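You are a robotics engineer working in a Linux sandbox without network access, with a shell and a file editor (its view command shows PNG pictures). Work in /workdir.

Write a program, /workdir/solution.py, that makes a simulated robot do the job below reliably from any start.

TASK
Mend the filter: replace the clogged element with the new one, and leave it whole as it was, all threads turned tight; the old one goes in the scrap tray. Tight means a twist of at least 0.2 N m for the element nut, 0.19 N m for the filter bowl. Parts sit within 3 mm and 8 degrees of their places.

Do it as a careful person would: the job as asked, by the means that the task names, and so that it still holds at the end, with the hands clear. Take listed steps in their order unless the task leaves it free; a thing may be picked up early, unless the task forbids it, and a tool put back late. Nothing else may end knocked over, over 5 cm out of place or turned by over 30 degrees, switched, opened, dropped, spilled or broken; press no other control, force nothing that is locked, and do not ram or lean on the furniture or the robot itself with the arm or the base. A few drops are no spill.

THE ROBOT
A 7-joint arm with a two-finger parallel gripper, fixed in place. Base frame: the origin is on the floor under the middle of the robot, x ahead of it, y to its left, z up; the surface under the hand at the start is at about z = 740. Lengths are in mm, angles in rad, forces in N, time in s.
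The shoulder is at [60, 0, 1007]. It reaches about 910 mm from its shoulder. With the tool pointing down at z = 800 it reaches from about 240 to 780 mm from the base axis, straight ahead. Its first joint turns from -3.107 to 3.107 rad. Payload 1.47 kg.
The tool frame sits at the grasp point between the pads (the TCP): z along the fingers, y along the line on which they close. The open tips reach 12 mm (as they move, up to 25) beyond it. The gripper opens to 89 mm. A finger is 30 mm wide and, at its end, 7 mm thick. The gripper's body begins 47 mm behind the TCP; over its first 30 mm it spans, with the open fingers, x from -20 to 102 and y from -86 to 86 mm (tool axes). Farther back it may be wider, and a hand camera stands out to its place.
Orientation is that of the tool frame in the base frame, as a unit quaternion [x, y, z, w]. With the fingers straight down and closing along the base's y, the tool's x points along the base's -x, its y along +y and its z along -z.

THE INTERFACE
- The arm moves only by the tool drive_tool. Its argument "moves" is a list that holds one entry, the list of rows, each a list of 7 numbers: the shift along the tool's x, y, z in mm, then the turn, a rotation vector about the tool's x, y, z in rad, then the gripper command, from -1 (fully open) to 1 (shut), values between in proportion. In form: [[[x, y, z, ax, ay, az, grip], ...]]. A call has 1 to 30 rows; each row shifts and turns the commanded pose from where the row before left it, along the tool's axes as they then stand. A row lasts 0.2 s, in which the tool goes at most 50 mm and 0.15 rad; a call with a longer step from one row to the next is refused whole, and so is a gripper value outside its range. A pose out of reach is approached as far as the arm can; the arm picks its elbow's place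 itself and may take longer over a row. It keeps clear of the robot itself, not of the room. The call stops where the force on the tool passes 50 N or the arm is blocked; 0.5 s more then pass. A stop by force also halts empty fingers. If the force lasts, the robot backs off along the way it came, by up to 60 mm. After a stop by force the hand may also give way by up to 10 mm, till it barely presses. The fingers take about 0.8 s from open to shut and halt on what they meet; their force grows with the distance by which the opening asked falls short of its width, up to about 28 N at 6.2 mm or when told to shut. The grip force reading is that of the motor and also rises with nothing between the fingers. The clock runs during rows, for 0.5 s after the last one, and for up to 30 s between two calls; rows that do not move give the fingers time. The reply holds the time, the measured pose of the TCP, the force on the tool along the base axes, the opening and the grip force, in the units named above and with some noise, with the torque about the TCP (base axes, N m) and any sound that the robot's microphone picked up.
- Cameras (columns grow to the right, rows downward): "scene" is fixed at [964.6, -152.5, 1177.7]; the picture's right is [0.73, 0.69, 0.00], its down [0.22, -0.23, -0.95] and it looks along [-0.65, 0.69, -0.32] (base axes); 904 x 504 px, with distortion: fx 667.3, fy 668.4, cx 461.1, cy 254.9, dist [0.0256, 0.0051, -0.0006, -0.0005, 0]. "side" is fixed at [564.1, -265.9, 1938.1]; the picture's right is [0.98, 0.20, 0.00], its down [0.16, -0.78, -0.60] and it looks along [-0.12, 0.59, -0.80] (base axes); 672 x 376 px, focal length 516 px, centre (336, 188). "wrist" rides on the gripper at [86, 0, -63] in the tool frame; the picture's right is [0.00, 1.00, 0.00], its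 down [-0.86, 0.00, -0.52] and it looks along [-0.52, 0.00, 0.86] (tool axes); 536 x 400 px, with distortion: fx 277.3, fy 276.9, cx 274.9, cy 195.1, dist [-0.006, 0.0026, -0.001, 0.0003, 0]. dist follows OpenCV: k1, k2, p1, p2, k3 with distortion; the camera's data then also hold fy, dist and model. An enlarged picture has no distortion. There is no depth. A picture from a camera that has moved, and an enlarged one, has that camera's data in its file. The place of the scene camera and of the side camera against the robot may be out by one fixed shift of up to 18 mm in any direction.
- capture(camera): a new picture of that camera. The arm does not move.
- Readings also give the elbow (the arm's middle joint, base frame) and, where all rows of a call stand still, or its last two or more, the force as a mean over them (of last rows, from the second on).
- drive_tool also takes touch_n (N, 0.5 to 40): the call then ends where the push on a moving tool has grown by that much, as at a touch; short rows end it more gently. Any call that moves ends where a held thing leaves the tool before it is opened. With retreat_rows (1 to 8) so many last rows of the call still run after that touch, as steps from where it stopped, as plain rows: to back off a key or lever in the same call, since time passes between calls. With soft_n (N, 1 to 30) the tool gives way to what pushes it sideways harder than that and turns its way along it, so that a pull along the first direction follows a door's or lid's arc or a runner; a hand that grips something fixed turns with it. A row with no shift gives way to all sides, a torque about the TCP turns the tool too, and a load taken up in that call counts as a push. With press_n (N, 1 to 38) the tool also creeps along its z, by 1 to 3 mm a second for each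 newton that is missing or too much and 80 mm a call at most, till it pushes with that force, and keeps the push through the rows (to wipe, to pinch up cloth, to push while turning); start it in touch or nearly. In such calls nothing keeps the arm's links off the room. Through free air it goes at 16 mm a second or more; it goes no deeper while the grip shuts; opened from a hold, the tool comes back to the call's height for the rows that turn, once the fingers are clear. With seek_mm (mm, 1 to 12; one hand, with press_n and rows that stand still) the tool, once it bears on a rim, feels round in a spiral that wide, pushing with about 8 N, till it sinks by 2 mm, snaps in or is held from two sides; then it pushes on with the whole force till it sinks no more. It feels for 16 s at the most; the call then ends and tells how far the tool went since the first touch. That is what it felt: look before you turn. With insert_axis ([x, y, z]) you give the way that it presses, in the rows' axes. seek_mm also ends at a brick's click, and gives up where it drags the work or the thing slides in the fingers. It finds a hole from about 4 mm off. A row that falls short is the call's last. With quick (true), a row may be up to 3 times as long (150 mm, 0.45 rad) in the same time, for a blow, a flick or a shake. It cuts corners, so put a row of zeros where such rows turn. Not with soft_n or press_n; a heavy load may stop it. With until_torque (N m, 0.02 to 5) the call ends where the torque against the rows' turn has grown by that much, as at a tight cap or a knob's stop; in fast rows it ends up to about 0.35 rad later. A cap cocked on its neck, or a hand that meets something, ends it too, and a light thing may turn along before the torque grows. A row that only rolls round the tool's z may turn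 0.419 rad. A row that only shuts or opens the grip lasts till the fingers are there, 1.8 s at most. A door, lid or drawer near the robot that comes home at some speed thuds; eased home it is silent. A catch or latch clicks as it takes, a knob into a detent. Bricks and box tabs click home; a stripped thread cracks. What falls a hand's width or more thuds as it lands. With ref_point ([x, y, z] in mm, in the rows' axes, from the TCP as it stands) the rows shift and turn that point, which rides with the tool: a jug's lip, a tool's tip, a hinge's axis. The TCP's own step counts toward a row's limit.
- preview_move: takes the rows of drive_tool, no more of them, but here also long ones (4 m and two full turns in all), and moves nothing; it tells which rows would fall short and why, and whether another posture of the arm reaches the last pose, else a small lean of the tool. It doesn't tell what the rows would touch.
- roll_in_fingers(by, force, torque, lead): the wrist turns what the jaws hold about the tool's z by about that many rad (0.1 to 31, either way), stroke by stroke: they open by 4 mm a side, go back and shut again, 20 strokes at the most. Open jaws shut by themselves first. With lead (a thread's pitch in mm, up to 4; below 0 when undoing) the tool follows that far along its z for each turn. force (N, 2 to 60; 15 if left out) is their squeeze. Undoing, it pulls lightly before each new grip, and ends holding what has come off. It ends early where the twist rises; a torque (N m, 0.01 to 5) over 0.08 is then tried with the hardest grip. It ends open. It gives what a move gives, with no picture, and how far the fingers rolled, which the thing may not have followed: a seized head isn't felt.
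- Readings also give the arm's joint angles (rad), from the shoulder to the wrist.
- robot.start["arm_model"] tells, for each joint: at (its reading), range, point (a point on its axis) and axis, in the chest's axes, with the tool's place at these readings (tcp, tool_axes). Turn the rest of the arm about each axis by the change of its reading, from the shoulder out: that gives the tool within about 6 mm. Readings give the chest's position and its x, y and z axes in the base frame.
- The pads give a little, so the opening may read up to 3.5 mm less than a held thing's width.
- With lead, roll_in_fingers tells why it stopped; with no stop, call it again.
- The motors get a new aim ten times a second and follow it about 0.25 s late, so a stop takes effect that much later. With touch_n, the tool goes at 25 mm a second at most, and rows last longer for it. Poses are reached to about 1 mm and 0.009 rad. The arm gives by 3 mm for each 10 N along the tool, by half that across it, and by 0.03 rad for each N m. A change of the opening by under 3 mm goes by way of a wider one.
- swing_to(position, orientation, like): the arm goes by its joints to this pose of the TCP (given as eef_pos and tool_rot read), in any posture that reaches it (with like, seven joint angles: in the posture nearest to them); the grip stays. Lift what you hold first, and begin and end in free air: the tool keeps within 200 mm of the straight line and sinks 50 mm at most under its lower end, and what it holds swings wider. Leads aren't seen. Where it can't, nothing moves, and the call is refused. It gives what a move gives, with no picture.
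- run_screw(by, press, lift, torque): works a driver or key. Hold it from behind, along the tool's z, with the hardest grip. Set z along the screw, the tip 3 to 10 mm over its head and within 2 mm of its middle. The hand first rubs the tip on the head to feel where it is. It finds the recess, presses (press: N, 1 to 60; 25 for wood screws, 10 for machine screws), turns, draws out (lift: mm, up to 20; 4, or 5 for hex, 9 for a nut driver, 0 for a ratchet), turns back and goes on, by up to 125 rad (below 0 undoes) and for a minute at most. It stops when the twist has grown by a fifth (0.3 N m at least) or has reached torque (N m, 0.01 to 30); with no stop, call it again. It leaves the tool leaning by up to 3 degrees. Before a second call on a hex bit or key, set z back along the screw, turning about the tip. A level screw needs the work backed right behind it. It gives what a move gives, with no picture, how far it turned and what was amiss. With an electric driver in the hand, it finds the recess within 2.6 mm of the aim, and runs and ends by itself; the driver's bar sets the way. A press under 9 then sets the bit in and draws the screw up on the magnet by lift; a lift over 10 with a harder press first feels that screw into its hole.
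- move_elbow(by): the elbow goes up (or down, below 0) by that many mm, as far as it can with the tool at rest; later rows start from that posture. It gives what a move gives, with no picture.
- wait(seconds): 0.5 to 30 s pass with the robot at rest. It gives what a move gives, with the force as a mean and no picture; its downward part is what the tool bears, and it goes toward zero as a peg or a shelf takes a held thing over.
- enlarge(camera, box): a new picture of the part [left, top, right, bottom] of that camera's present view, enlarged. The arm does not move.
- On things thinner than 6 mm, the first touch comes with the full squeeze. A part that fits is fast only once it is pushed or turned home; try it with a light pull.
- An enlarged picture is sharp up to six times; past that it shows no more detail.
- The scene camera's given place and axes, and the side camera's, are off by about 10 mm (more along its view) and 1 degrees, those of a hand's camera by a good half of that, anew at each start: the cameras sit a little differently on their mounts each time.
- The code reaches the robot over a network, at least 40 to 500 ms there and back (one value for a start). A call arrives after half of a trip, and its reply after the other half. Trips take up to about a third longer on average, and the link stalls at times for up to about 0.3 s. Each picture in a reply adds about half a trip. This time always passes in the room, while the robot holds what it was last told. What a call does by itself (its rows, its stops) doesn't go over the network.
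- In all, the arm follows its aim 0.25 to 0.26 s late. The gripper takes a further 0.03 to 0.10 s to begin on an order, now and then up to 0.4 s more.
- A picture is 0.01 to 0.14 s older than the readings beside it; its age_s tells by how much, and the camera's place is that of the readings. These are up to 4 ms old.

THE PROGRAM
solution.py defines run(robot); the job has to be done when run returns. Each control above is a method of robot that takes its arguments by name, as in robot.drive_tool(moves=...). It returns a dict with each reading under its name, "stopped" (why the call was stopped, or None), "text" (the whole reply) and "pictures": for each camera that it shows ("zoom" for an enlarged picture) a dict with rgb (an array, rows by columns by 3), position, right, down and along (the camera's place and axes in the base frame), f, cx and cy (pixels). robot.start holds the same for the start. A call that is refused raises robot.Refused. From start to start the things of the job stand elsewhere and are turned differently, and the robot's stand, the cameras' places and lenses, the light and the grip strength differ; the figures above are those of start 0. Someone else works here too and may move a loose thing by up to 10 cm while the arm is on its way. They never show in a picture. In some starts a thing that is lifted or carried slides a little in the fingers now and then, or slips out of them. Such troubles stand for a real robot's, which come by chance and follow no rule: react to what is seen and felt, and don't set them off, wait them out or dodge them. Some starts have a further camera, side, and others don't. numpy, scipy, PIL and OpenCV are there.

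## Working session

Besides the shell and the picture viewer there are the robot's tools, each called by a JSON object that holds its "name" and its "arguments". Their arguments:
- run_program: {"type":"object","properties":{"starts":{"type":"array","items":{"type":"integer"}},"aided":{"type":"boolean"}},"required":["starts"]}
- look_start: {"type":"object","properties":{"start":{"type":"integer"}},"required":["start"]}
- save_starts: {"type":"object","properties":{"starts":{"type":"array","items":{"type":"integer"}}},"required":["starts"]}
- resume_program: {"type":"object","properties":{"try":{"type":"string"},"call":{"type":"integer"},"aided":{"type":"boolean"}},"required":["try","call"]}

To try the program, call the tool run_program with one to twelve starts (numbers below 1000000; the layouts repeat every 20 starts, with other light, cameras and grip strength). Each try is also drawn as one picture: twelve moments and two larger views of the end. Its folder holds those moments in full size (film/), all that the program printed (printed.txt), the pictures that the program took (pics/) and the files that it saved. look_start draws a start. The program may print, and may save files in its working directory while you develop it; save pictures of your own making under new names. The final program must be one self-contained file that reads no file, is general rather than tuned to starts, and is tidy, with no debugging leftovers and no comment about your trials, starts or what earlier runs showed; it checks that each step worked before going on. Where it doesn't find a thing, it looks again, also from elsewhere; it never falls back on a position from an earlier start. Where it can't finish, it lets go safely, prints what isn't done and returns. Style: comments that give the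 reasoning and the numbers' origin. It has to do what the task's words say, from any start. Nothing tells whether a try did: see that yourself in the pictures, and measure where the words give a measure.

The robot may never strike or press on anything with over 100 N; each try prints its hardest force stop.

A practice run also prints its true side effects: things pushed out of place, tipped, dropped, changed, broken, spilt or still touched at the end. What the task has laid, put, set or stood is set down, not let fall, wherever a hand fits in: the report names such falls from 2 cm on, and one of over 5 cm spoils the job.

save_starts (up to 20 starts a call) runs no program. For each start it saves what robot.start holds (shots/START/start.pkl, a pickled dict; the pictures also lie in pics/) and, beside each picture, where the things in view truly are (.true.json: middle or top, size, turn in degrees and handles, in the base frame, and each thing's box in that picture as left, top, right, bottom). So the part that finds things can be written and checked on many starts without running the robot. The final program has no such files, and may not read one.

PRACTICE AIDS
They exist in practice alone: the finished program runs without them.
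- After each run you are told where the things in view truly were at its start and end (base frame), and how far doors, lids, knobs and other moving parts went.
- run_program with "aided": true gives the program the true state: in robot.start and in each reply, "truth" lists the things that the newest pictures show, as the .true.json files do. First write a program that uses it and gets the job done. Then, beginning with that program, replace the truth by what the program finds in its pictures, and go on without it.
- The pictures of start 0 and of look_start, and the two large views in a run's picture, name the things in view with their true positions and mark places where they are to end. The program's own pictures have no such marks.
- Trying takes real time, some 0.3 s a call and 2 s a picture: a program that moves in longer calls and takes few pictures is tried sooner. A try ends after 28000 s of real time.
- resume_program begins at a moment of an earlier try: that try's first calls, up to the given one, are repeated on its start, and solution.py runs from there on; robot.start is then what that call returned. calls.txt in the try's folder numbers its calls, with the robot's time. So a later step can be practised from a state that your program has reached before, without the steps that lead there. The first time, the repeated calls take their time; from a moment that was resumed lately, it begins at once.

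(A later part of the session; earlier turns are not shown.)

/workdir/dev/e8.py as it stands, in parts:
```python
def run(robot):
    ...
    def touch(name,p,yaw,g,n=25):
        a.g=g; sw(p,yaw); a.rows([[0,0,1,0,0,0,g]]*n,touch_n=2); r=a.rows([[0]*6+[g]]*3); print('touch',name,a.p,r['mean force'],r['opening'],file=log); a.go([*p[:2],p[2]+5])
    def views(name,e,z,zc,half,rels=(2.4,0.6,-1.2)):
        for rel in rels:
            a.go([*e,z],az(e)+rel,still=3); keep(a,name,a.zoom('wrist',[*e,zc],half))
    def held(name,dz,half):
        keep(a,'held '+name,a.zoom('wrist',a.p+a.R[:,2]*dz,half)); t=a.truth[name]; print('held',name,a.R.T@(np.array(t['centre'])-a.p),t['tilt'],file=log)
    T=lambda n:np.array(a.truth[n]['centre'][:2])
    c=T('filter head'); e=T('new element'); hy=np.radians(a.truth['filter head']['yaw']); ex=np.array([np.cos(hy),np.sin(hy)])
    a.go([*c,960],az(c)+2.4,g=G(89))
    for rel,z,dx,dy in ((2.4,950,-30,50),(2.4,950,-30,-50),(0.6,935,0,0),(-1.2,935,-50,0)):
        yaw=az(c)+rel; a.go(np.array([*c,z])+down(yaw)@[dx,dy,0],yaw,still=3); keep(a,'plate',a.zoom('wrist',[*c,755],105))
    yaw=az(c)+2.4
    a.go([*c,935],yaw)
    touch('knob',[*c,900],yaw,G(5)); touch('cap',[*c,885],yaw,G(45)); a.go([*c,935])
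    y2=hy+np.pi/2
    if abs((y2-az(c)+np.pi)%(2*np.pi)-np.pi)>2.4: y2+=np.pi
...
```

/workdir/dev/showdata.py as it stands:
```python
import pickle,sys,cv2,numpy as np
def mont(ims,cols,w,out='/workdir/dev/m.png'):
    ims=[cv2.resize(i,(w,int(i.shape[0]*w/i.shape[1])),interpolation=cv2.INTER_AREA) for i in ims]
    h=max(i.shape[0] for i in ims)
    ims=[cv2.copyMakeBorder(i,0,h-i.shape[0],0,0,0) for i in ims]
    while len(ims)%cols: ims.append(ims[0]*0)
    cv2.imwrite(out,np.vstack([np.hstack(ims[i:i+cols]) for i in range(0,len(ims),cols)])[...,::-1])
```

View /workdir/runs/012_start17/film.png

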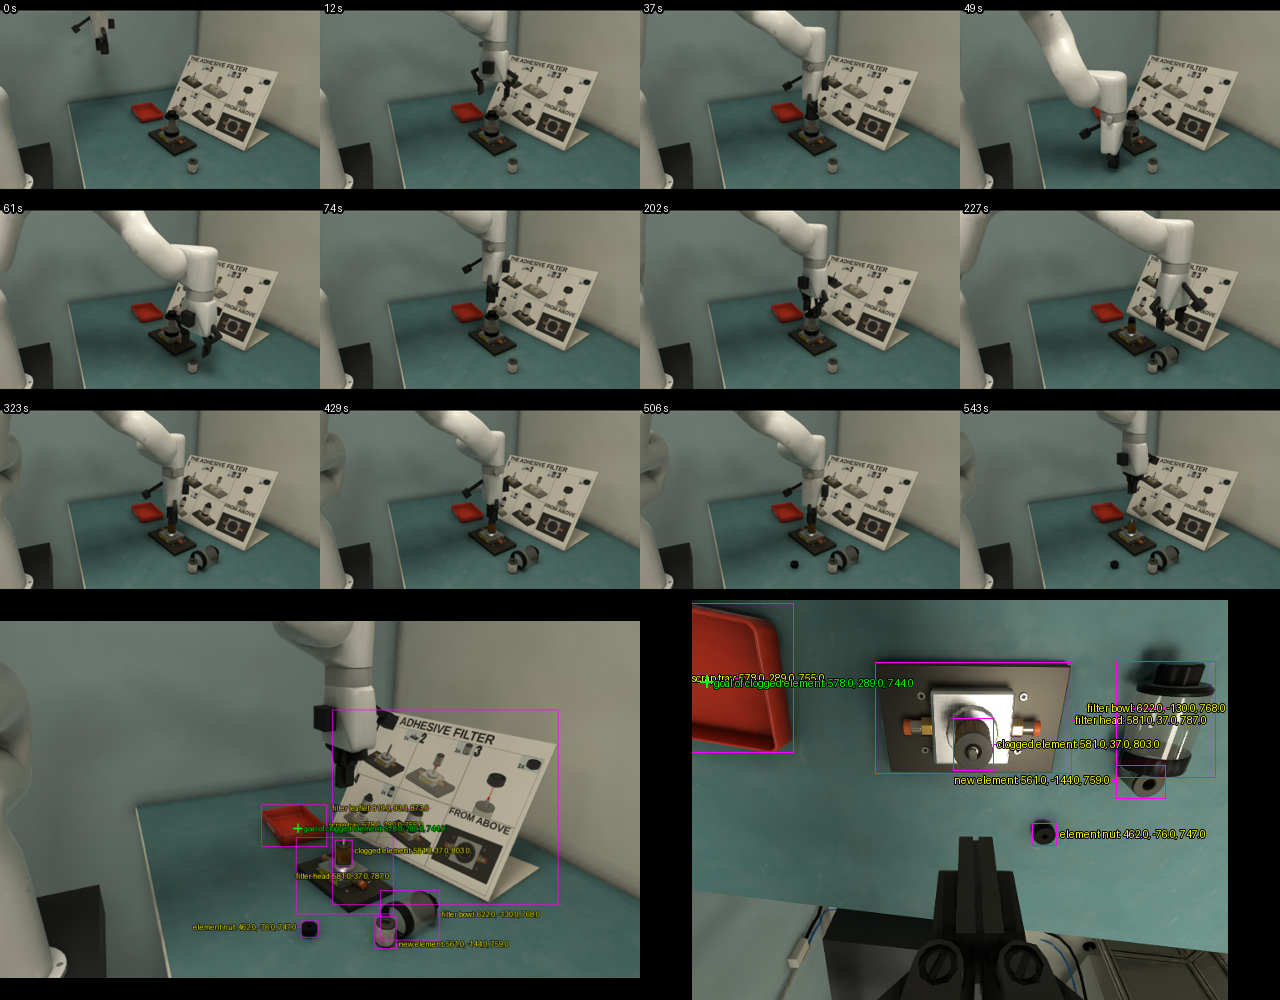

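```bash
cd /workdir; ls runs/012_start18/pics | grep png | tail -14; tail -22 runs/012_start18/calls.txt | tr '\n' ';'; python - <<'E'
import pickle
D=pickle.load(open('runs/012_start18/data.pkl','rb'))
for d in D: print(d['tag'],d['p'],{k:v.get('centre') for k,v in d['truth'].items() if k in('filter bowl','element nut','new element')})
D=pickle.load(open('runs/012_start6/data.pkl','rb'))
for d in D: print(d['tag'],d['p'],{k:v.get('centre') for k,v in d['truth'].items() if k in('filter bowl','element nut','new element')})
import sys; sys.path.insert(0,'dev')
from showdata import mont
mont([d['pic']['rgb'] for d in D],5,320)
E
```

```text
132_zoom.png
134_wrist.png
135_zoom.png
136_wrist.png
137_zoom.png
166_wrist.png
171_wrist.png
172_zoom.png
174_wrist.png
175_zoom.png
177_wrist.png
179_zoom.png
180_wrist.png
181_zoom.png
134 519.0 s drive_tool;135 519.9 s swing_to;136 523.4 s drive_tool;137 524.8 s drive_tool;138 526.1 s drive_tool;139 528.0 s drive_tool;140 531.2 s drive_tool;141 531.4 s capture;142 533.1 s drive_tool;143 534.0 s swing_to;144 535.8 s drive_tool;145 537.7 s drive_tool;146 538.0 s capture;147 538.3 s enlarge;148 540.4 s drive_tool;149 540.6 s capture;150 541.0 s enlarge;151 544.2 s drive_tool;152 544.5 s capture;153 544.9 s enlarge;154 545.2 s capture;155 545.6 s enlarge;plate [637.2 166.5 949.9] {'new element': [500.0, -86.0, 759.0], 'element nut': [587.0, 137.0, 829.0], 'filter bowl': [587.0, 137.0, 819.0]}
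plate [589.1  79.9 950.9] {'new element': [500.0, -86.0, 759.0], 'element nut': [587.0, 137.0, 829.0], 'filter bowl': [587.0, 137.0, 819.0]}
plate [588.1 135.5 932.9] {'new element': [500.0, -86.0, 759.0], 'element nut': [587.0, 137.0, 829.0], 'filter bowl': [587.0, 137.0, 819.0]}
plate [556.4 178.  935.7] {'new element': [500.0, -86.0, 759.0], 'element nut': [587.0, 137.0, 829.0], 'filter bowl': [587.0, 137.0, 819.0]}
new element [500.7 -87.2 834. ] {'new element': [500.0, -86.0, 759.0], 'element nut': [587.0, 137.0, 829.0], 'filter bowl': [587.0, 137.0, 819.0]}
new element [500.5 -84.9 834.8] {'new element': [500.0, -86.0, 759.0], 'element nut': [587.0, 137.0, 829.0], 'filter bowl': [587.0, 137.0, 819.0]}
new element [500.1 -86.3 835.2] {'new element': [500.0, -86.0, 759.0], 'element nut': [587.0, 137.0, 829.0], 'filter bowl': [587.0, 137.0, 819.0]}
filter bowl [586.8 -34.1 898.7] {'new element': [500.0, -86.0, 759.0], 'element nut': [587.0, 137.0, 829.0], 'filter bowl': [587.0, -34.0, 785.0]}
filter bowl [587.  -34.  899.2] {'new element': [500.0, -86.0, 759.0], 'element nut': [587.0, 137.0, 829.0], 'filter bowl': [587.0, -34.0, 785.0]}
filter bowl [587.2 -34.  899.8] {'new element': [500.0, -86.0, 759.0], 'element nut': [587.0, 137.0, 829.0], 'filter bowl': [587.0, -34.0, 785.0]}
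element nut [467.4  27.9 818.7] {'new element': [500.0, -86.0, 759.0], 'element nut': [466.0, 27.0, 747.0], 'filter bowl': [587.0, -34.0, 785.0]}
element nut [466.4  26.4 819.3] {'new element': [500.0, -86.0, 759.0], 'element nut': [466.0, 27.0, 747.0], 'filter bowl': [587.0, -34.0, 785.0]}
element nut [465.2  27.2 820.3] {'new element': [500.0, -86.0, 759.0], 'element nut': [466.0, 27.0, 747.0], 'filter bowl': [587.0, -34.0, 785.0]}
held element nut [465.1  26.6 766.1] {'new element': [500.0, -86.0, 759.0], 'element nut': [465.0, 26.0, 748.0], 'filter bowl': [587.0, -34.0, 785.0]}
held element nut [465.3  27.7 900.9] {'new element': [500.0, -86.0, 759.0], 'element nut': [466.0, 28.0, 882.0], 'filter bowl': [587.0, -34.0, 785.0]}
held element nut [587.3 136.2 885.7] {'new element': [500.0, -86.0, 759.0], 'element nut': [587.0, 136.0, 867.0], 'filter bowl': [587.0, -34.0, 785.0]}
plate held [587.3 136.2 885.7] {'new element': [500.0, -86.0, 759.0], 'element nut': [587.0, 136.0, 867.0], 'filter bowl': [587.0, -34.0, 785.0]}
held filter bowl [587.1 -33.8 842.3] {'new element': [500.0, -86.0, 759.0], 'element nut': [468.0, 27.0, 747.0], 'filter bowl': [611.0, -124.0, 785.0]}
held filter bowl [587.8 -35.3 964.6] {'new element': [500.0, -86.0, 759.0], 'element nut': [468.0, 27.0, 747.0], 'filter bowl': [611.0, -124.0, 785.0]}
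held filter bowl [585.5 137.5 958.7] {'new element': [500.0, -86.0, 759.0], 'element nut': [468.0, 27.0, 747.0], 'filter bowl': [611.0, -124.0, 785.0]}
plate held [585.5 137.5 958.7] {'new element': [500.0, -86.0, 759.0], 'element nut': [468.0, 27.0, 747.0], 'filter bowl': [611.0, -124.0, 785.0]}
plate [622.8  13.7 950.2] {'new element': [375.0, 191.0, 759.0], 'element nut': [567.0, -2.0, 829.0], 'filter bowl': [567.0, -2.0, 819.0]}
plate [554.5 -59.1 948.8] {'new element': [375.0, 191.0, 759.0], 'element nut': [567.0, -2.0, 829.0], 'filter bowl': [567.0, -2.0, 819.0]}
plate [ 5.670e+02 -9.000e-01  9.352e+02] {'new element': [375.0, 191.0, 759.0], 'element nut': [567.0, -2.0, 829.0], 'filter bowl': [567.0, -2.0, 819.0]}
plate [548.6  44.1 936.1] {'new element': [375.0, 191.0, 759.0], 'element nut': [567.0, -2.0, 829.0], 'filter bowl': [567.0, -2.0, 819.0]}
new element [376.5 192.6 835.2] {'new element': [334.0, 150.0, 759.0], 'element nut': [567.0, -2.0, 829.0], 'filter bowl': [567.0, -2.0, 819.0]}
new element [375.2 191.1 834.8] {'new element': [334.0, 150.0, 759.0], 'element nut': [567.0, -2.0, 829.0], 'filter bowl': [567.0, -2.0, 819.0]}
new element [376.3 190.8 834.9] {'new element': [334.0, 150.0, 759.0], 'element nut': [567.0, -2.0, 829.0], 'filter bowl': [567.0, -2.0, 819.0]}
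filter bowl [ 568.1 -173.6  900.3] {'new element': [334.0, 150.0, 759.0], 'element nut': [566.0, -2.0, 829.0], 'filter bowl': [568.0, -173.0, 785.0]}
filter bowl [ 568.3 -173.9  900.6] {'new element': [334.0, 150.0, 759.0], 'element nut': [566.0, -2.0, 829.0], 'filter bowl': [568.0, -173.0, 785.0]}
filter bowl [ 568.5 -173.5  900.5] {'new element': [334.0, 150.0, 759.0], 'element nut': [566.0, -2.0, 829.0], 'filter bowl': [568.0, -173.0, 785.0]}
element nut [ 447.2 -113.1  820.3] {'new element': [334.0, 150.0, 759.0], 'element nut': [447.0, -112.0, 747.0], 'filter bowl': [568.0, -173.0, 785.0]}
element nut [ 446.9 -113.1  820.3] {'new element': [334.0, 150.0, 759.0], 'element nut': [447.0, -112.0, 747.0], 'filter bowl': [568.0, -173.0, 785.0]}
element nut [ 446.7 -112.1  819.9] {'new element': [334.0, 150.0, 759.0], 'element nut': [447.0, -112.0, 747.0], 'filter bowl': [568.0, -173.0, 785.0]}
held element nut [ 446.5 -112.1  766.8] {'new element': [334.0, 150.0, 759.0], 'element nut': [447.0, -112.0, 748.0], 'filter bowl': [568.0, -173.0, 785.0]}
held element nut [ 448.  -110.9  902. ] {'new element': [334.0, 150.0, 759.0], 'element nut': [448.0, -111.0, 883.0], 'filter bowl': [568.0, -173.0, 785.0]}
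held element nut [567.7  -2.9 882.7] {'new element': [334.0, 150.0, 759.0], 'element nut': [568.0, -3.0, 863.0], 'filter bowl': [568.0, -173.0, 785.0]}
plate held [567.7  -2.9 882.7] {'new element': [334.0, 150.0, 759.0], 'element nut': [568.0, -3.0, 863.0], 'filter bowl': [568.0, -173.0, 785.0]}
held filter bowl [ 567.9 -172.6  841.9] {'new element': [334.0, 150.0, 759.0], 'element nut': [448.0, -112.0, 747.0], 'filter bowl': [568.0, -173.0, 785.0]}
held filter bowl [ 567.8 -172.4  963.6] {'new element': [334.0, 150.0, 759.0], 'element nut': [448.0, -112.0, 747.0], 'filter bowl': [568.0, -173.0, 907.0]}
held filter bowl [566.7  -3.1 960.1] {'new element': [334.0, 150.0, 759.0], 'element nut': [448.0, -112.0, 747.0], 'filter bowl': [566.0, -3.0, 903.0]}
plate held [566.7  -3.1 960.1] {'new element': [334.0, 150.0, 759.0], 'element nut': [448.0, -112.0, 747.0], 'filter bowl': [566.0, -3.0, 903.0]}
```

View /workdir/dev/m.png

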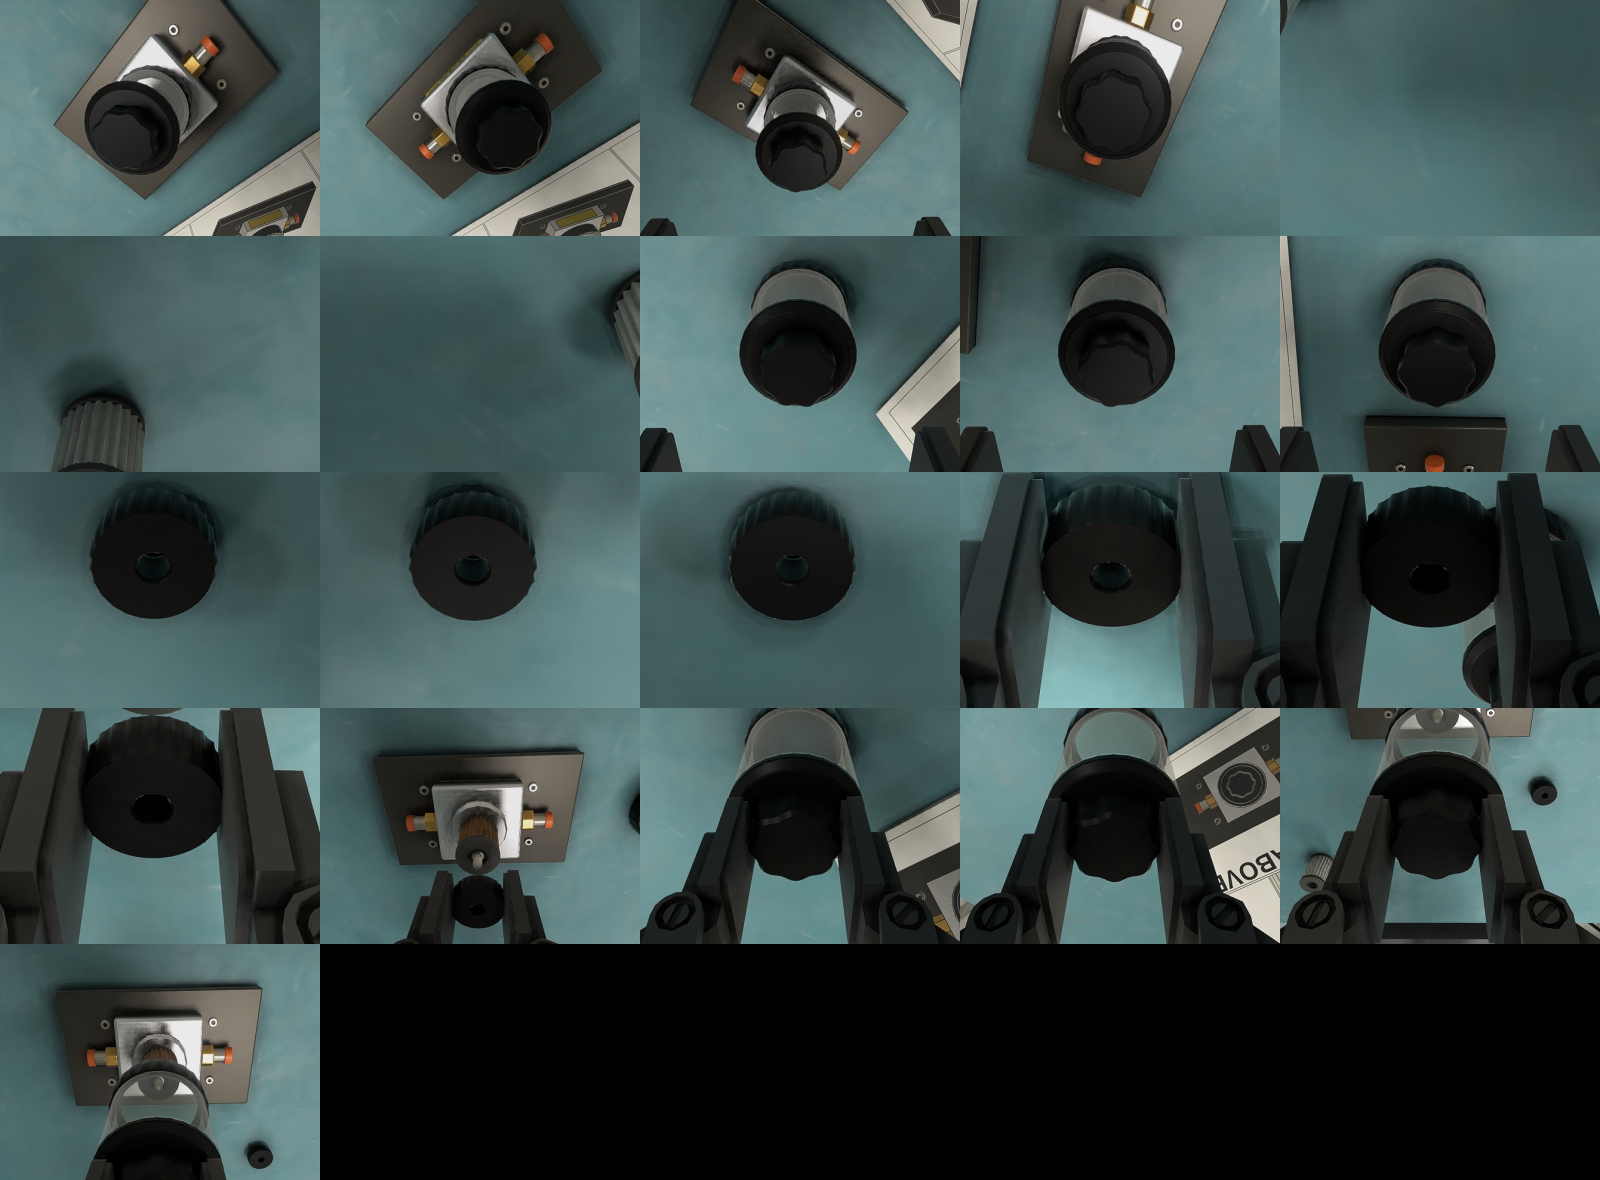

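```bash
cd /workdir; python - <<'E'
import pickle,sys,numpy as np
for s in range(20):
    d=pickle.load(open(f'shots/{s}/start.pkl','rb'))
    print(s,[(k,p.get('model'),p['rgb'].shape[:2],round(p['f']),np.abs(p.get('dist',[0])).max().round(3)) for k,p in d['pictures'].items()])
print(d['pictures']['wrist'].keys())
sys.path.insert(0,'dev')
from showdata import mont
D=pickle.load(open('runs/012_start18/data.pkl','rb'))
mont([D[i]['pic']['rgb'] for i in (0,2,4,7,8,10)],3,536)
print(D[0]['pic'].keys(), [D[i]['pic']['rgb'].shape for i in range(12)])
E
```

```text
0 [('scene', 'radial', (504, 904), 667, np.float64(0.026)), ('wrist', 'radial', (400, 536), 277, np.float64(0.006)), ('side', None, (376, 672), 516, np.int64(0))]
1 [('scene', 'radial', (504, 904), 677, np.float64(0.026)), ('wrist', 'radial', (400, 536), 277, np.float64(0.006)), ('side', None, (376, 672), 485, np.int64(0))]
2 [('scene', 'radial', (504, 904), 677, np.float64(0.026)), ('wrist', 'radial', (400, 536), 277, np.float64(0.006)), ('side', None, (376, 672), 516, np.int64(0))]
3 [('scene', 'radial', (504, 904), 677, np.float64(0.026)), ('wrist', 'radial', (400, 536), 277, np.float64(0.006)), ('side', None, (376, 672), 516, np.int64(0))]
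4 [('scene', 'radial', (504, 904), 677, np.float64(0.026)), ('wrist', 'radial', (400, 536), 277, np.float64(0.006)), ('side', None, (376, 672), 516, np.int64(0))]
5 [('scene', 'radial', (504, 904), 677, np.float64(0.026)), ('wrist', 'radial', (400, 536), 277, np.float64(0.006)), ('side', None, (376, 672), 516, np.int64(0))]
6 [('scene', 'radial', (504, 904), 677, np.float64(0.026)), ('wrist', 'radial', (400, 536), 277, np.float64(0.006)), ('side', None, (376, 672), 516, np.int64(0))]
7 [('scene', 'radial', (504, 904), 677, np.float64(0.026)), ('wrist', 'radial', (400, 536), 277, np.float64(0.006)), ('side', None, (376, 672), 515, np.int64(0))]
8 [('scene', 'radial', (504, 904), 677, np.float64(0.026)), ('wrist', 'radial', (400, 536), 277, np.float64(0.006)), ('side', None, (376, 672), 516, np.int64(0))]
9 [('scene', 'radial', (504, 904), 677, np.float64(0.026)), ('wrist', 'radial', (400, 536), 277, np.float64(0.006)), ('side', None, (376, 672), 516, np.int64(0))]
10 [('scene', 'radial', (504, 904), 677, np.float64(0.026)), ('wrist', 'radial', (400, 536), 277, np.float64(0.006)), ('side', None, (376, 672), 516, np.int64(0))]
11 [('scene', 'radial', (504, 904), 677, np.float64(0.026)), ('wrist', 'radial', (400, 536), 277, np.float64(0.006)), ('side', None, (376, 672), 516, np.int64(0))]
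12 [('scene', 'radial', (504, 904), 677, np.float64(0.026)), ('wrist', 'radial', (400, 536), 277, np.float64(0.006)), ('side', None, (376, 672), 516, np.int64(0))]
13 [('scene', 'radial', (504, 904), 677, np.float64(0.026)), ('wrist', 'radial', (400, 536), 277, np.float64(0.006)), ('side', None, (376, 672), 516, np.int64(0))]
14 [('scene', 'radial', (504, 904), 677, np.float64(0.026)), ('wrist', 'radial', (400, 536), 277, np.float64(0.006)), ('side', None, (376, 672), 411, np.int64(0))]
15 [('scene', 'radial', (504, 904), 677, np.float64(0.026)), ('wrist', 'radial', (400, 536), 277, np.float64(0.006)), ('side', None, (376, 672), 494, np.int64(0))]
16 [('scene', 'radial', (504, 904), 649, np.float64(0.026)), ('wrist', 'radial', (400, 536), 277, np.float64(0.006)), ('side', None, (376, 672), 516, np.int64(0))]
17 [('scene', 'radial', (504, 904), 627, np.float64(0.026)), ('wrist', 'radial', (400, 536), 277, np.float64(0.006)), ('side', None, (376, 672), 516, np.int64(0))]
18 [('scene', 'radial', (504, 904), 637, np.float64(0.026)), ('wrist', 'radial', (400, 536), 277, np.float64(0.006)), ('side', None, (376, 672), 516, np.int64(0))]
19 [('scene', 'radial', (504, 904), 677, np.float64(0.026)), ('wrist', 'radial', (400, 536), 277, np.float64(0.006)), ('side', None, (376, 672), 516, np.int64(0))]
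dict_keys(['position', 'right', 'down', 'along', 'f', 'cx', 'cy', 'fy', 'dist', 'model', 'age_s', 'rgb'])
dict_keys(['position', 'right', 'down', 'along', 'f', 'cx', 'cy', 'age_s', 'rgb']) [(396, 536, 3), (396, 536, 3), (396, 536, 3), (396, 536, 3), (396, 536, 3), (396, 536, 3), (396, 536, 3), (396, 536, 3), (396, 536, 3), (396, 536, 3), (396, 536, 3), (396, 536, 3)]
```

View /workdir/dev/m.png

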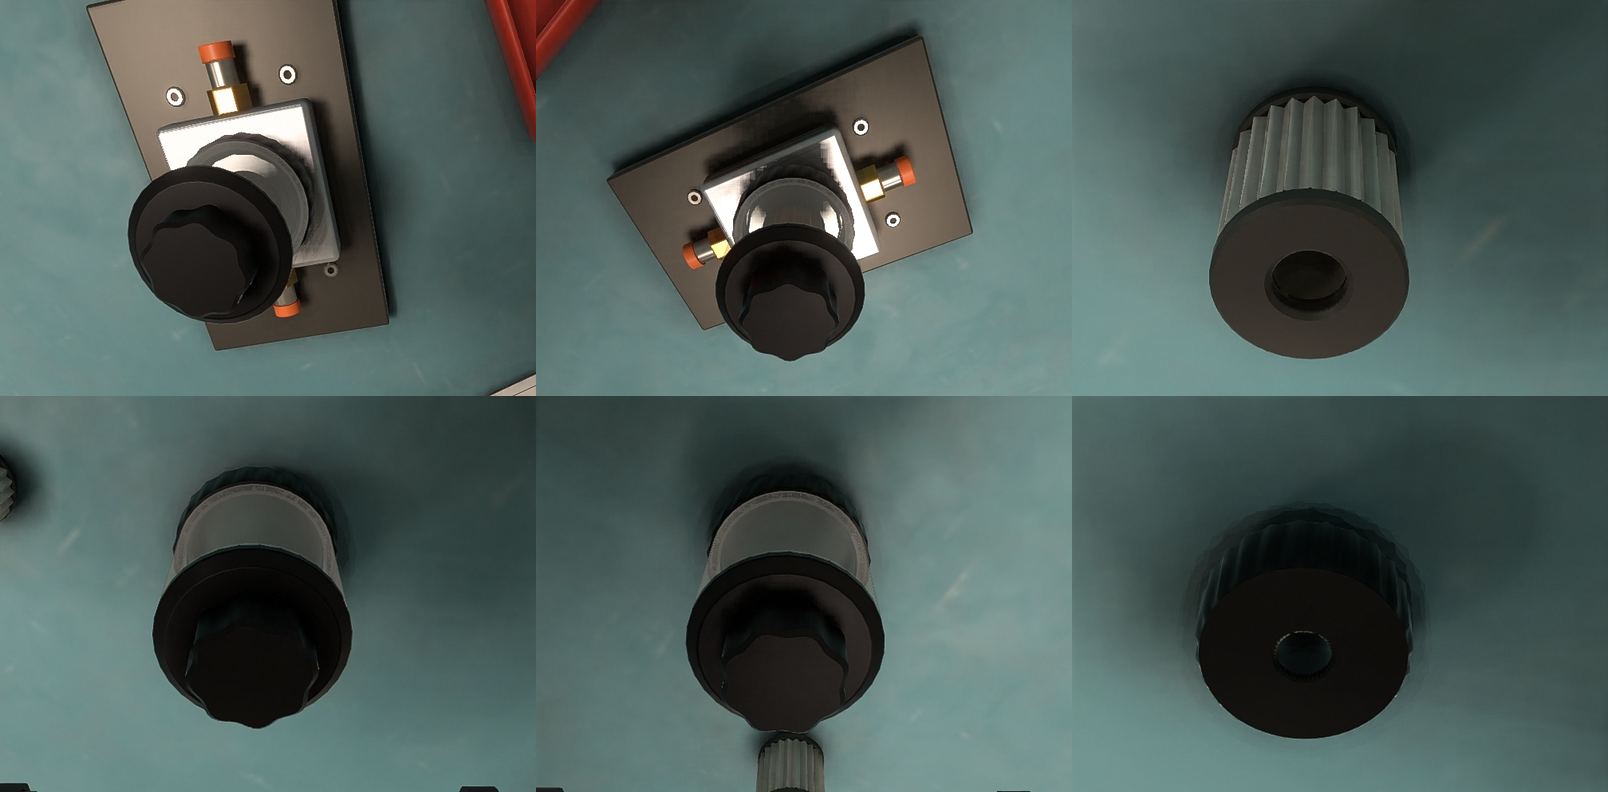

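```bash
cd /workdir; cat > dev/v0.py <<'E'
import cv2
import numpy as np
from scipy.ndimage import map_coordinates
from scipy.optimize import least_squares
from scipy.spatial.transform import Rotation

def rings(*radius_height):
    a = np.linspace(0, 2 * np.pi, 48, endpoint=False)
    return np.vstack([np.c_[r * np.cos(a), r * np.sin(a), np.full(48, z)] for r, z in radius_height])

def box(xs, ys, zs):
    return np.array([[x, y, z] for x in xs for y in ys for z in zs], float)

def placed(points, pose):
    x, y, z, yaw = pose
    c, s = np.cos(yaw), np.sin(yaw)
    return points @ np.array([[c, s, 0], [-s, c, 0], [0, 0, 1]]) + [x, y, z]

class View:
    def __init__(self, picture, mount=np.zeros(6)):
        self.f = picture['f']
        self.centre = np.array([picture['cx'], picture['cy']]) - 0.5
        self.origin = np.array(picture['position'], float)
        self.axes = np.column_stack([picture['right'], picture['down'], picture['along']])
        self.mount = mount
        rgb = picture['rgb']
        if 'dist' in picture:
            lens = np.array([[self.f, 0, self.centre[0]], [0, picture['fy'], self.centre[1]], [0, 0, 1]])
            ideal = lens.copy(); ideal[1, 1] = self.f
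            rgb = cv2.undistort(rgb, lens, np.array(picture['dist'], float), None, ideal)
        self.rgb = cv2.GaussianBlur(rgb.astype(np.float32), (0, 0), 0.8)
        self.teal = 2.5 * self.rgb[..., 1] - 1.5 * self.rgb[..., 0]
    def local(self, points):
        turn = cv2.Rodrigues(self.mount[3:] / 1000)[0]
        return ((points - self.origin) @ self.axes - self.mount[:3]) @ turn
    def project(self, points):
        q = self.local(points)
        return self.centre + self.f * q[..., :2] / np.maximum(q[..., 2:], 1)
    def scale(self, point):
        return self.f / max(self.local(point)[2], 1)
    def outline(self, shape, pose, count):
        uv = self.project(placed(shape, pose))
        order = cv2.convexHull(uv.astype(np.float32), returnPoints=False)[:, 0]
        order = np.append(order, order[0])
        sides = np.diff(uv[order], axis=0)
        run = np.r_[0, np.cumsum(np.hypot(*sides.T))]
        at = (np.arange(count) + 0.5) / count * run[-1]
        points = np.column_stack([np.interp(at, run, shape[order, k]) for k in range(3)])
        side = sides[np.searchsorted(run, at) - 1]
        return points, np.c_[side[:, 1], -side[:, 0]] / np.hypot(*side.T)[:, None]
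    def edges(self, uv, normals, reach):
        steps = np.arange(-reach - 1, reach + 1.1, 0.5)
        line = uv[:, None] + steps[:, None] * normals[:, None]
        across = normals[:, None, ::-1] * [-1, 1]
        profile = np.mean([map_coordinates(self.teal, (line + k * across).T[::-1], order=1, cval=np.nan).T for k in (-1.5, 0, 1.5)], axis=0)
        rise = np.nan_to_num(profile[:, 2:] - profile[:, :-2])
        peak = np.clip(rise.argmax(1), 1, rise.shape[1] - 2)
        a, b, c = (rise[np.arange(len(uv)), peak + k] for k in (-1, 0, 1))
        shift = steps[peak + 1] + 0.25 * np.clip((a - c) / np.minimum(a - 2 * b + c, -1e-6), -1, 1)
        return uv + normals * shift[:, None], b > 4
E
cat > dev/geo2.py <<'E'
import sys,pickle; sys.path.insert(0,'dev')
from v0 import *
from showdata import mont
np.set_printoptions(precision=2,suppress=True,linewidth=200)
IM=[]
def gfit(vs,mk,X,prior,reaches,cal=False):
    # mk(X)->(shape,pose)
    for w in reaches:
        sh,po=mk(X); obs=[]
        for v in vs:
            if cal: v.mount=X[-6:]
            # barycentric: use nearest pair through numeric linear map
            P,n=v.outline(sh,po,96); J=[]
            uv=v.project(placed(sh,po)); order=cv2.convexHull(uv.astype(np.float32),returnPoints=False)[:,0]; order=np.append(order,order[0])
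            run=np.r_[0,np.cumsum(np.hypot(*np.diff(uv[order],axis=0).T))]; at=(np.arange(96)+.5)/96*run[-1]
            e,ok=v.edges(v.project(placed(P,po)),n,w*v.scale(np.array(po[:3]))); obs.append((order,run,at,e,n,ok,v.scale(np.array(po[:3]))))
        def res(X):
            sh,po=mk(X); out=[]
            for v,(order,run,at,e,n,ok,sc) in zip(vs,obs):
                if cal: v.mount=X[-6:]
                P=np.column_stack([np.interp(at,run,sh[order,k]) for k in range(3)])
                out.append(((v.project(placed(P,po))-e)*n).sum(1)[ok]/sc)
            return np.concatenate(out+[prior(X)])
        r=least_squares(res,X,loss='cauchy',f_scale=max(.12,w/6),x_scale='jac'); X=r.x
    res(X); sh,po=mk(X)
    for v,o in zip(vs,obs):
        im=v.rgb.astype(np.uint8).copy(); P,n=v.outline(sh,po,96); uv=v.project(placed(P,po)); e,ok=v.edges(uv,n,o[6]); d=((uv-e)*n).sum(1)/o[6]
        for q,k,dd in zip(uv,ok,d): cv2.circle(im,tuple(np.round(q).astype(int)),1,(0,255,0) if k and abs(dd)<.3 else (255,0,0),-1)
        IM.append(im)
    return X,np.median(np.abs(r.fun)).round(3),(np.abs(r.fun)<.3).sum()
for s in (6,17,18):
    D=pickle.load(open(f'runs/012_start{s}/data.pkl','rb')); vs=[View(d['pic']) for d in D if d['tag']=='plate']
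    t=D[0]['truth']['filter head']
    X=np.array([*t['centre'][:2],np.radians(t['yaw']),85,52,0,14,0,0,0,0,0,0.])
    mk=lambda X:(box((-X[3],X[3]),(-X[4],X[4]),(X[5],14)),(X[0],X[1],740,X[2]))
    X,m,n=gfit(vs,mk,X,lambda X:np.r_[X[-6:]*[.03,.03,.03,.015,.015,.015],X[6]-14],(10,5,2,1,1),True)
    print(s,'plate',X[:2]-t['centre'][:2],round(np.degrees(X[2])-t['yaw'],2),X[3:6],'mount',X[-6:],m,n); mount=X[-6:]
    for tag,g,mk in (('new element',[15,0,15,37.5],lambda X:(rings((X[2],0),(X[4],X[5])),(X[0],X[1],740,0))),
                     ('filter bowl',[28,67,28,73],lambda X:(rings((X[2],X[3]),(X[2],X[5])),(X[0],X[1],740,0))),
                     ('element nut',[12.5,15,0,0],lambda X:(rings((X[2],X[3])),(X[0],X[1],740,0)))):
        ds=[d for d in D if d['tag']==tag]; vs=[View(d['pic'],mount) for d in ds]; c=ds[0]['truth'][tag]['centre'][:2]
        if np.hypot(*(ds[0]['p'][:2]-c))>10 or ds[0]['truth'][tag]['tilt']>10: continue
        X,m,n=gfit(vs,mk,np.array([*c,*g],float),lambda X:(X[2:]-g)*.01,(2,1,1,.7))
        print('  ',tag,X[:2]-c,X[2:],m,n)
mont(IM[-13:-9:2]+IM[-9::3]+IM[-8::3][1:2],3,536)
E
python dev/geo2.py
```

```text
6 plate [-0.09 -0.3 ] 0.25 [85.13 52.06 12.01] mount [  4.45   8.69  -4.54  -3.36 -16.68  11.71] 0.053 264
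   filter bowl [0.31 0.06] [27.3  71.04 28.   73.35] 0.106 218
   element nut [-0.01  0.15] [12.96 16.82  0.    0.  ] 0.074 177
17 plate [-0.19 -0.96] -0.46 [85.3  52.17 12.35] mount [-3.14  2.49  5.35 -0.62  0.78 -0.35] 0.049 262
   new element [ 0.98 -0.8 ] [13.95 -0.   14.96 39.78] 0.096 202
   element nut [ 0.23 -0.61] [13.   17.23  0.    0.  ] 0.082 165
18 plate [-0.96  0.17] 0.53 [ 85.04  51.96 -29.  ] mount [  2.52  -3.77  -1.3    2.6   10.82 -11.47] 0.066 243
   new element [-0.66 -0.02] [14.41  0.   14.96 38.46] 0.09 217
   filter bowl [-1.16  0.63] [27.25 68.95 28.   72.51] 0.16 195
   element nut [-1.05  0.2 ] [12.96 16.04  0.    0.  ] 0.095 171
```

View /workdir/dev/m.png

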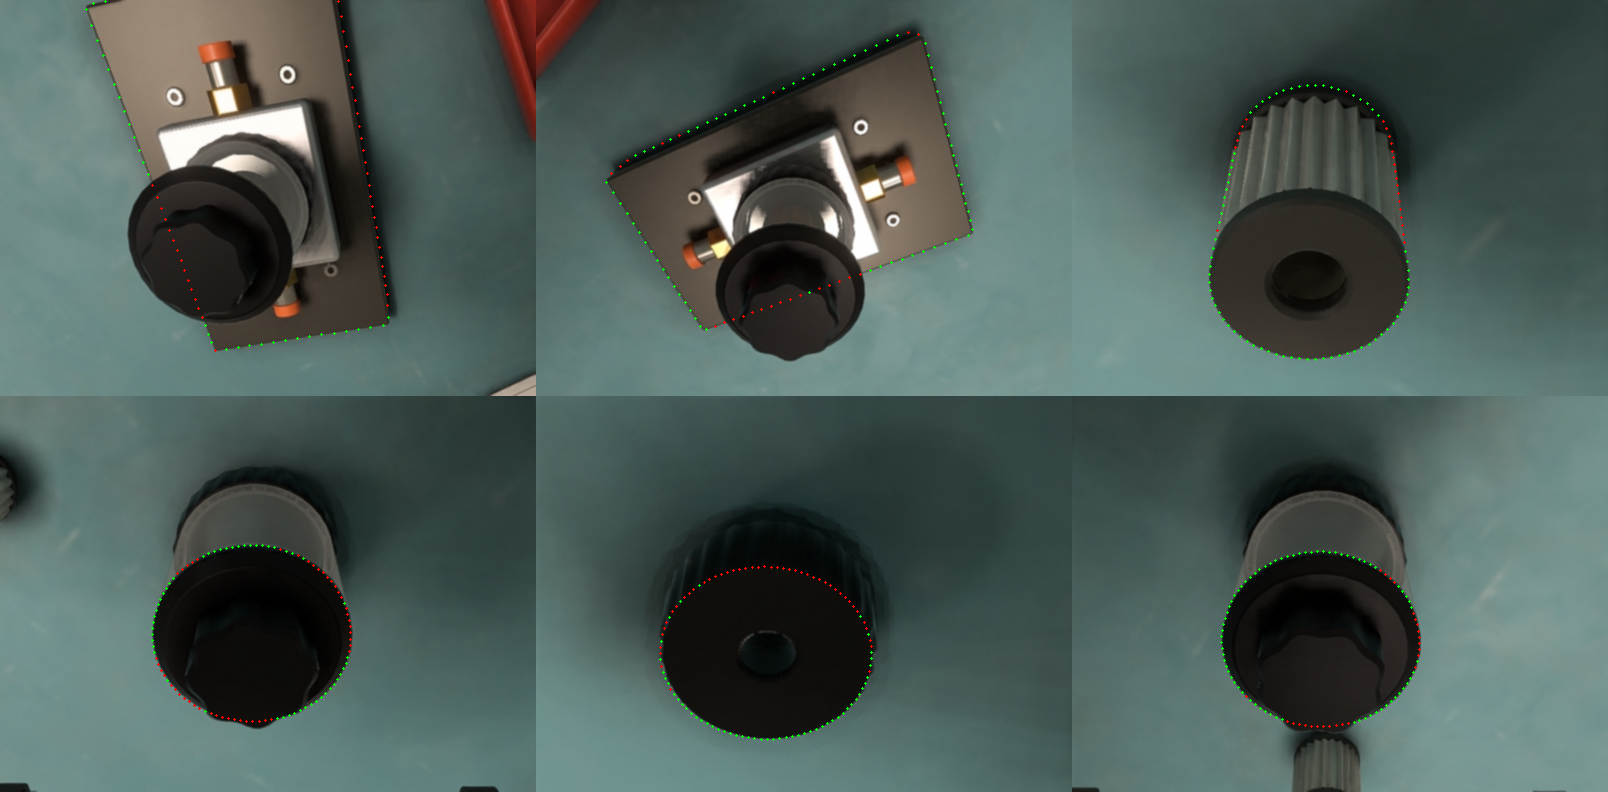

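```bash
cd /workdir; cat > dev/geo3.py <<'E'
import sys,pickle; sys.path.insert(0,'dev')
from v0 import *
from showdata import mont
np.set_printoptions(precision=2,suppress=True,linewidth=200)
names='pl pw pz0 pz1 cr cz0 cz1 er ez er0 nr'.split()
g0=np.array([85,52,12,13,27.3,68,72,15,37.5,14.5,13.])
IM=[]
for s in (6,17,18):
    D=pickle.load(open(f'runs/012_start{s}/data.pkl','rb')); t=D[0]['truth']['filter head']
    X=[*g0,0,0,0,0,0,0,*t['centre'][:2],np.radians(t['yaw'])]; items=[]
    for d in D:
        if d['tag']=='plate':
            v=View(d['pic'])
            items.append((v,lambda X:(box((-X[0],X[0]),(-X[1],X[1]),(X[2],X[3])),(X[17],X[18],740,X[19])),'plate'))
            items.append((v,lambda X:(rings((X[4],X[5]),(X[4],X[6])),(X[17],X[18],774,0)),'cap'))
    for tag,sh in (('new element',lambda X:rings((X[9],0),(X[7],X[8]))),('filter bowl',lambda X:rings((X[4],X[5]),(X[4],X[6]))),('element nut',lambda X:rings((X[10],15)))):
        ds=[d for d in D if d['tag']==tag]; c=ds[0]['truth'][tag]['centre'][:2]
        if np.hypot(*(ds[0]['p'][:2]-c))>10 or ds[0]['truth'][tag]['tilt']>10: continue
        k=len(X); X+=list(c)
        for d in ds: items.append((View(d['pic']),lambda X,k=k,sh=sh:(sh(X),(X[k],X[k+1],740,0)),tag))
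    X=np.array(X,float); X0=X.copy()
    for it,w in enumerate((10,5,3,2,1,1,.7)):
        obs=[]
        for v,mk,tag in items:
            if it<2 and tag!='plate': continue
            sh,po=mk(X); v.mount=X[11:17]; P,n=v.outline(sh,po,96); sc=v.scale(placed(sh,po).mean(0))
            uv=v.project(placed(sh,po)); order=cv2.convexHull(uv.astype(np.float32),returnPoints=False)[:,0]; order=np.append(order,order[0])
            run=np.r_[0,np.cumsum(np.hypot(*np.diff(uv[order],axis=0).T))]; at=(np.arange(96)+.5)/96*run[-1]
            e,ok=v.edges(v.project(placed(P,po)),n,w*sc); obs.append((v,mk,order,run,at,e,n,ok,sc,tag))
        def res(X,split=False):
            out=[]
            for v,mk,order,run,at,e,n,ok,sc,tag in obs:
                sh,po=mk(X); v.mount=X[11:17]
                P=np.column_stack([np.interp(at,run,sh[order,k]) for k in range(3)])
                out.append(((v.project(placed(P,po))-e)*n).sum(1)[ok]/sc)
            if split: return out
            return np.concatenate(out+[(X[:11]-g0)*(1 if it<3 else .03),X[11:17]*.003,(X[17:]-X0[17:])*1e-3])
        X=least_squares(res,X,loss='cauchy',f_scale=max(.12,w/6),x_scale='jac').x
    print(s,dict(zip(names,X[:11].round(2).tolist())),'\n   mount',X[11:17],'d',X[17:]-X0[17:])
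    print('   ',[(o[-1][:5],int((np.abs(r)<.25).sum()),float(np.median(np.abs(r)).round(2))) for o,r in zip(obs,res(X,True))])
E
python dev/geo3.py
```

```text
6 {'pl': 84.71, 'pw': 51.77, 'pz0': 9.94, 'pz1': 13.37, 'cr': 27.32, 'cz0': 68.85, 'cz1': 71.22, 'er': 15.0, 'ez': 37.5, 'er0': 14.5, 'nr': 12.96} 
   mount [  3.76   7.71  -2.85  -3.59 -12.44   6.44] d [ 0.14 -0.23  0.01  0.22 -0.02 -0.01  0.15]
    [('plate', 73, 0.05), ('cap', 96, 0.05), ('plate', 48, 0.1), ('cap', 92, 0.07), ('plate', 74, 0.05), ('cap', 77, 0.14), ('plate', 62, 0.05), ('cap', 87, 0.08), ('filte', 68, 0.18), ('filte', 78, 0.1), ('filte', 80, 0.08), ('eleme', 54, 0.06), ('eleme', 55, 0.08), ('eleme', 59, 0.07)]
17 {'pl': 84.62, 'pw': 51.71, 'pz0': 11.46, 'pz1': 13.29, 'cr': 27.28, 'cz0': 68.36, 'cz1': 70.91, 'er': 14.89, 'ez': 37.38, 'er0': 14.72, 'nr': 12.87} 
   mount [-4.11  1.23  7.92 -1.05  6.89 -7.92] d [ 0.22 -0.87  0.    1.   -0.81  0.22 -0.62]
    [('plate', 70, 0.04), ('cap', 90, 0.06), ('plate', 49, 0.12), ('cap', 87, 0.08), ('plate', 75, 0.06), ('cap', 82, 0.09), ('plate', 59, 0.06), ('cap', 82, 0.08), ('new e', 67, 0.05), ('new e', 66, 0.08), ('new e', 71, 0.07), ('eleme', 54, 0.04), ('eleme', 51, 0.04), ('eleme', 60, 0.05)]
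18 {'pl': 84.98, 'pw': 51.96, 'pz0': -30.52, 'pz1': 12.59, 'cr': 27.3, 'cz0': 68.29, 'cz1': 70.97, 'er': 14.83, 'ez': 37.45, 'er0': 14.78, 'nr': 12.87} 
   mount [  2.36  -3.88   0.19   5.09  11.13 -10.23] d [-0.9   0.16  0.01 -0.68  0.01 -1.16  0.69 -1.05  0.25]
    [('plate', 28, 0.28), ('cap', 94, 0.06), ('plate', 68, 0.08), ('cap', 78, 0.14), ('plate', 74, 0.07), ('cap', 78, 0.1), ('plate', 63, 0.03), ('cap', 80, 0.12), ('new e', 65, 0.1), ('new e', 72, 0.08), ('new e', 66, 0.11), ('filte', 78, 0.09), ('filte', 75, 0.12), ('filte', 73, 0.07), ('eleme', 59, 0.06), ('eleme', 53, 0.09), ('eleme', 58, 0.04)]
```

```bash
cd /workdir; cat dev/e7.py; cat runs/010_start6/printed.txt | cut -c1-200 | head -70; cat dev/chroma.py
```

```text
def curve(a,steps,log,name):
    y0=a.yaw
    for d in steps:
        r=a.rows([[0,0,0,0,0,d,1],[0]*6+[1],[0]*6+[1]])
        a.cap('wrist')
        print(f"{(y0-a.yaw+np.pi)%(2*np.pi)-np.pi:.3f} Mz={r['moment'][2]} op={r['opening']} part={a.truth[name]['yaw']} head={a.truth['filter head']['yaw']}",[l for l in r['text'].split('\n') if 'sound' in l or 'hear' in l],file=log)
def run(robot):
    a=A(robot); a.quiet=True; log=open('log.txt','w'); a.g=1
    a.cap(); a.show('element nut')
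    print('nut tighten',file=log); curve(a,[.07]*20,log,'element nut')
    a.grip(G(45)); a.rows([[0,0,0,0,0,-.4,a.g]]*5); a.grip(1)
    print('nut undo',file=log); curve(a,[-.07]*8+[-.15]*8,log,'element nut')
    a.quiet=False
    a.roll(by=6,force=30,lead=1,torque=0.3); a.cap(); a.show('element nut')
    a.rows([[0,0,0,0,0,-.4,G(45)]]*2); a.grip(1)
    print('nut after roll',file=log); curve(a,[.03]*8,log,'element nut')
    log.close()
start t=263.4 p=[567.2  -1.5 848.8] yaw=0.528 tilt=[0.89 4.38] F=[0.03, -0.06, -0.13] M=[0.28, 0.09, 0.2] op=25.9 gf=28.0 q7=-0.51 st= 
   TRUE element nut [567.0, -2.0, 829.0] -112.0 0 [822.0, 837.0]
roll{'by': 6, 'force': 30, 'lead': 1, 'torque': 0.3} t=351.4 p=[566.6  -1.8 847.4] yaw=2.580 tilt=[ 1.37 -2.48] F=[0.14, 0.0, 0.21] M=[-0.02, -0.01, 0.0] op=39.6 gf=0.2 q7=-2.482 st=the twist at the w
   TRUE element nut [567.0, -2.0, 829.0] -104.0 0 [822.0, 837.0]
rows t=353.4 p=[566.5  -2.7 847.5] yaw=-2.903 tilt=[-1.51 -4.21] F=[0.2, -0.2, -0.6] M=[0.03, -0.03, -0.01] op=44.9 gf=0.0 q7=-3.054 st= 
grip t=355.1 p=[566.3  -1.8 847.5] yaw=-2.899 tilt=[ 0.73 -5.95] F=[0.1, -0.4, 0.02] M=[0.01, -0.07, -0.05] op=26.5 gf=27.7 q7=-3.056 st= 
rows t=356.5 p=[566.4  -1.8 847.4] yaw=-2.931 tilt=[ 0.42 -3.98] F=[0.38, -0.48, -0.16] M=[-0.03, -0.04, 0.06] op=26.5 gf=27.7 q7=-3.028 st= 
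rows t=358.2 p=[566.4  -1.8 847.4] yaw=-2.959 tilt=[ 0.18 -1.99] F=[0.04, 0.06, -0.1] M=[0.07, 0.09, 0.03] op=26.5 gf=27.9 q7=-3.004 st= 
rows t=360.0 p=[566.3  -1.8 847.4] yaw=-2.987 tilt=[-1.99 -0.15] F=[-0.07, 0.23, 0.18] M=[0.01, -0.06, -0.05] op=25.8 gf=27.5 q7=-2.979 st= 
rows t=361.8 p=[566.5  -1.8 847.4] yaw=-3.018 tilt=[-2.   -0.12] F=[0.14, 0.02, -0.16] M=[0.16, 0.09, 0.06] op=25.8 gf=28.5 q7=-2.953 st= 
rows t=363.5 p=[566.6  -1.8 847.4] yaw=-3.046 tilt=[-0.1  2. ] F=[0.45, -0.31, 0.04] M=[0.12, 0.07, 0.1] op=25.6 gf=27.5 q7=-2.929 st= 
rows t=365.3 p=[566.7  -1.8 847.4] yaw=-3.076 tilt=[-0.07  2.  ] F=[0.29, -0.36, -0.04] M=[0.1, -0.1, 0.1] op=25.6 gf=27.6 q7=-2.902 st= 
rows t=367.0 p=[566.6  -1.9 847.4] yaw=-3.110 tilt=[1.97 2.03] F=[2.14, 0.74, -0.14] M=[0.04, -0.04, 0.19] op=25.6 gf=27.6 q7=-2.875 st= 
rows t=368.8 p=[566.7  -1.8 847.4] yaw=-3.134 tilt=[-4.   -0.02] F=[0.38, 0.32, 0.8] M=[0.28, 0.01, 0.11] op=25.6 gf=28.2 q7=-2.85 st= 
import pickle,cv2,numpy as np,sys
sys.path.insert(0,'dev')
from showdata import mont
ims=[]
for s in range(20):
    P=pickle.load(open(f'shots/{s}/start.pkl','rb'))['pictures']
    out=[]
    for cam in ('scene','wrist','side'):
        im=cv2.GaussianBlur(P[cam]['rgb'].astype(np.float32),(0,0),0.8)+6
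        u=np.log(im[...,1]/im[...,0]); v=np.log(im[...,2]/im[...,1])
        m=(u>0.22)&(np.abs(v)<0.35)&(im[...,1]>35)
        out.append(f"{cam} u {np.percentile(u[m],[5,50,95]).round(2)} v {np.percentile(v[m],[5,50,95]).round(2)} G {np.percentile(im[...,1][m],[1,50]).round()}")
        if s in (1,8,15,16) and cam!='side':
            ims.append(cv2.applyColorMap(np.clip((u+0.2)/0.9*255,0,255).astype(np.uint8),cv2.COLORMAP_TURBO)[...,::-1])
    print(s,' | '.join(out[:2]))
mont(ims,4,420)
```

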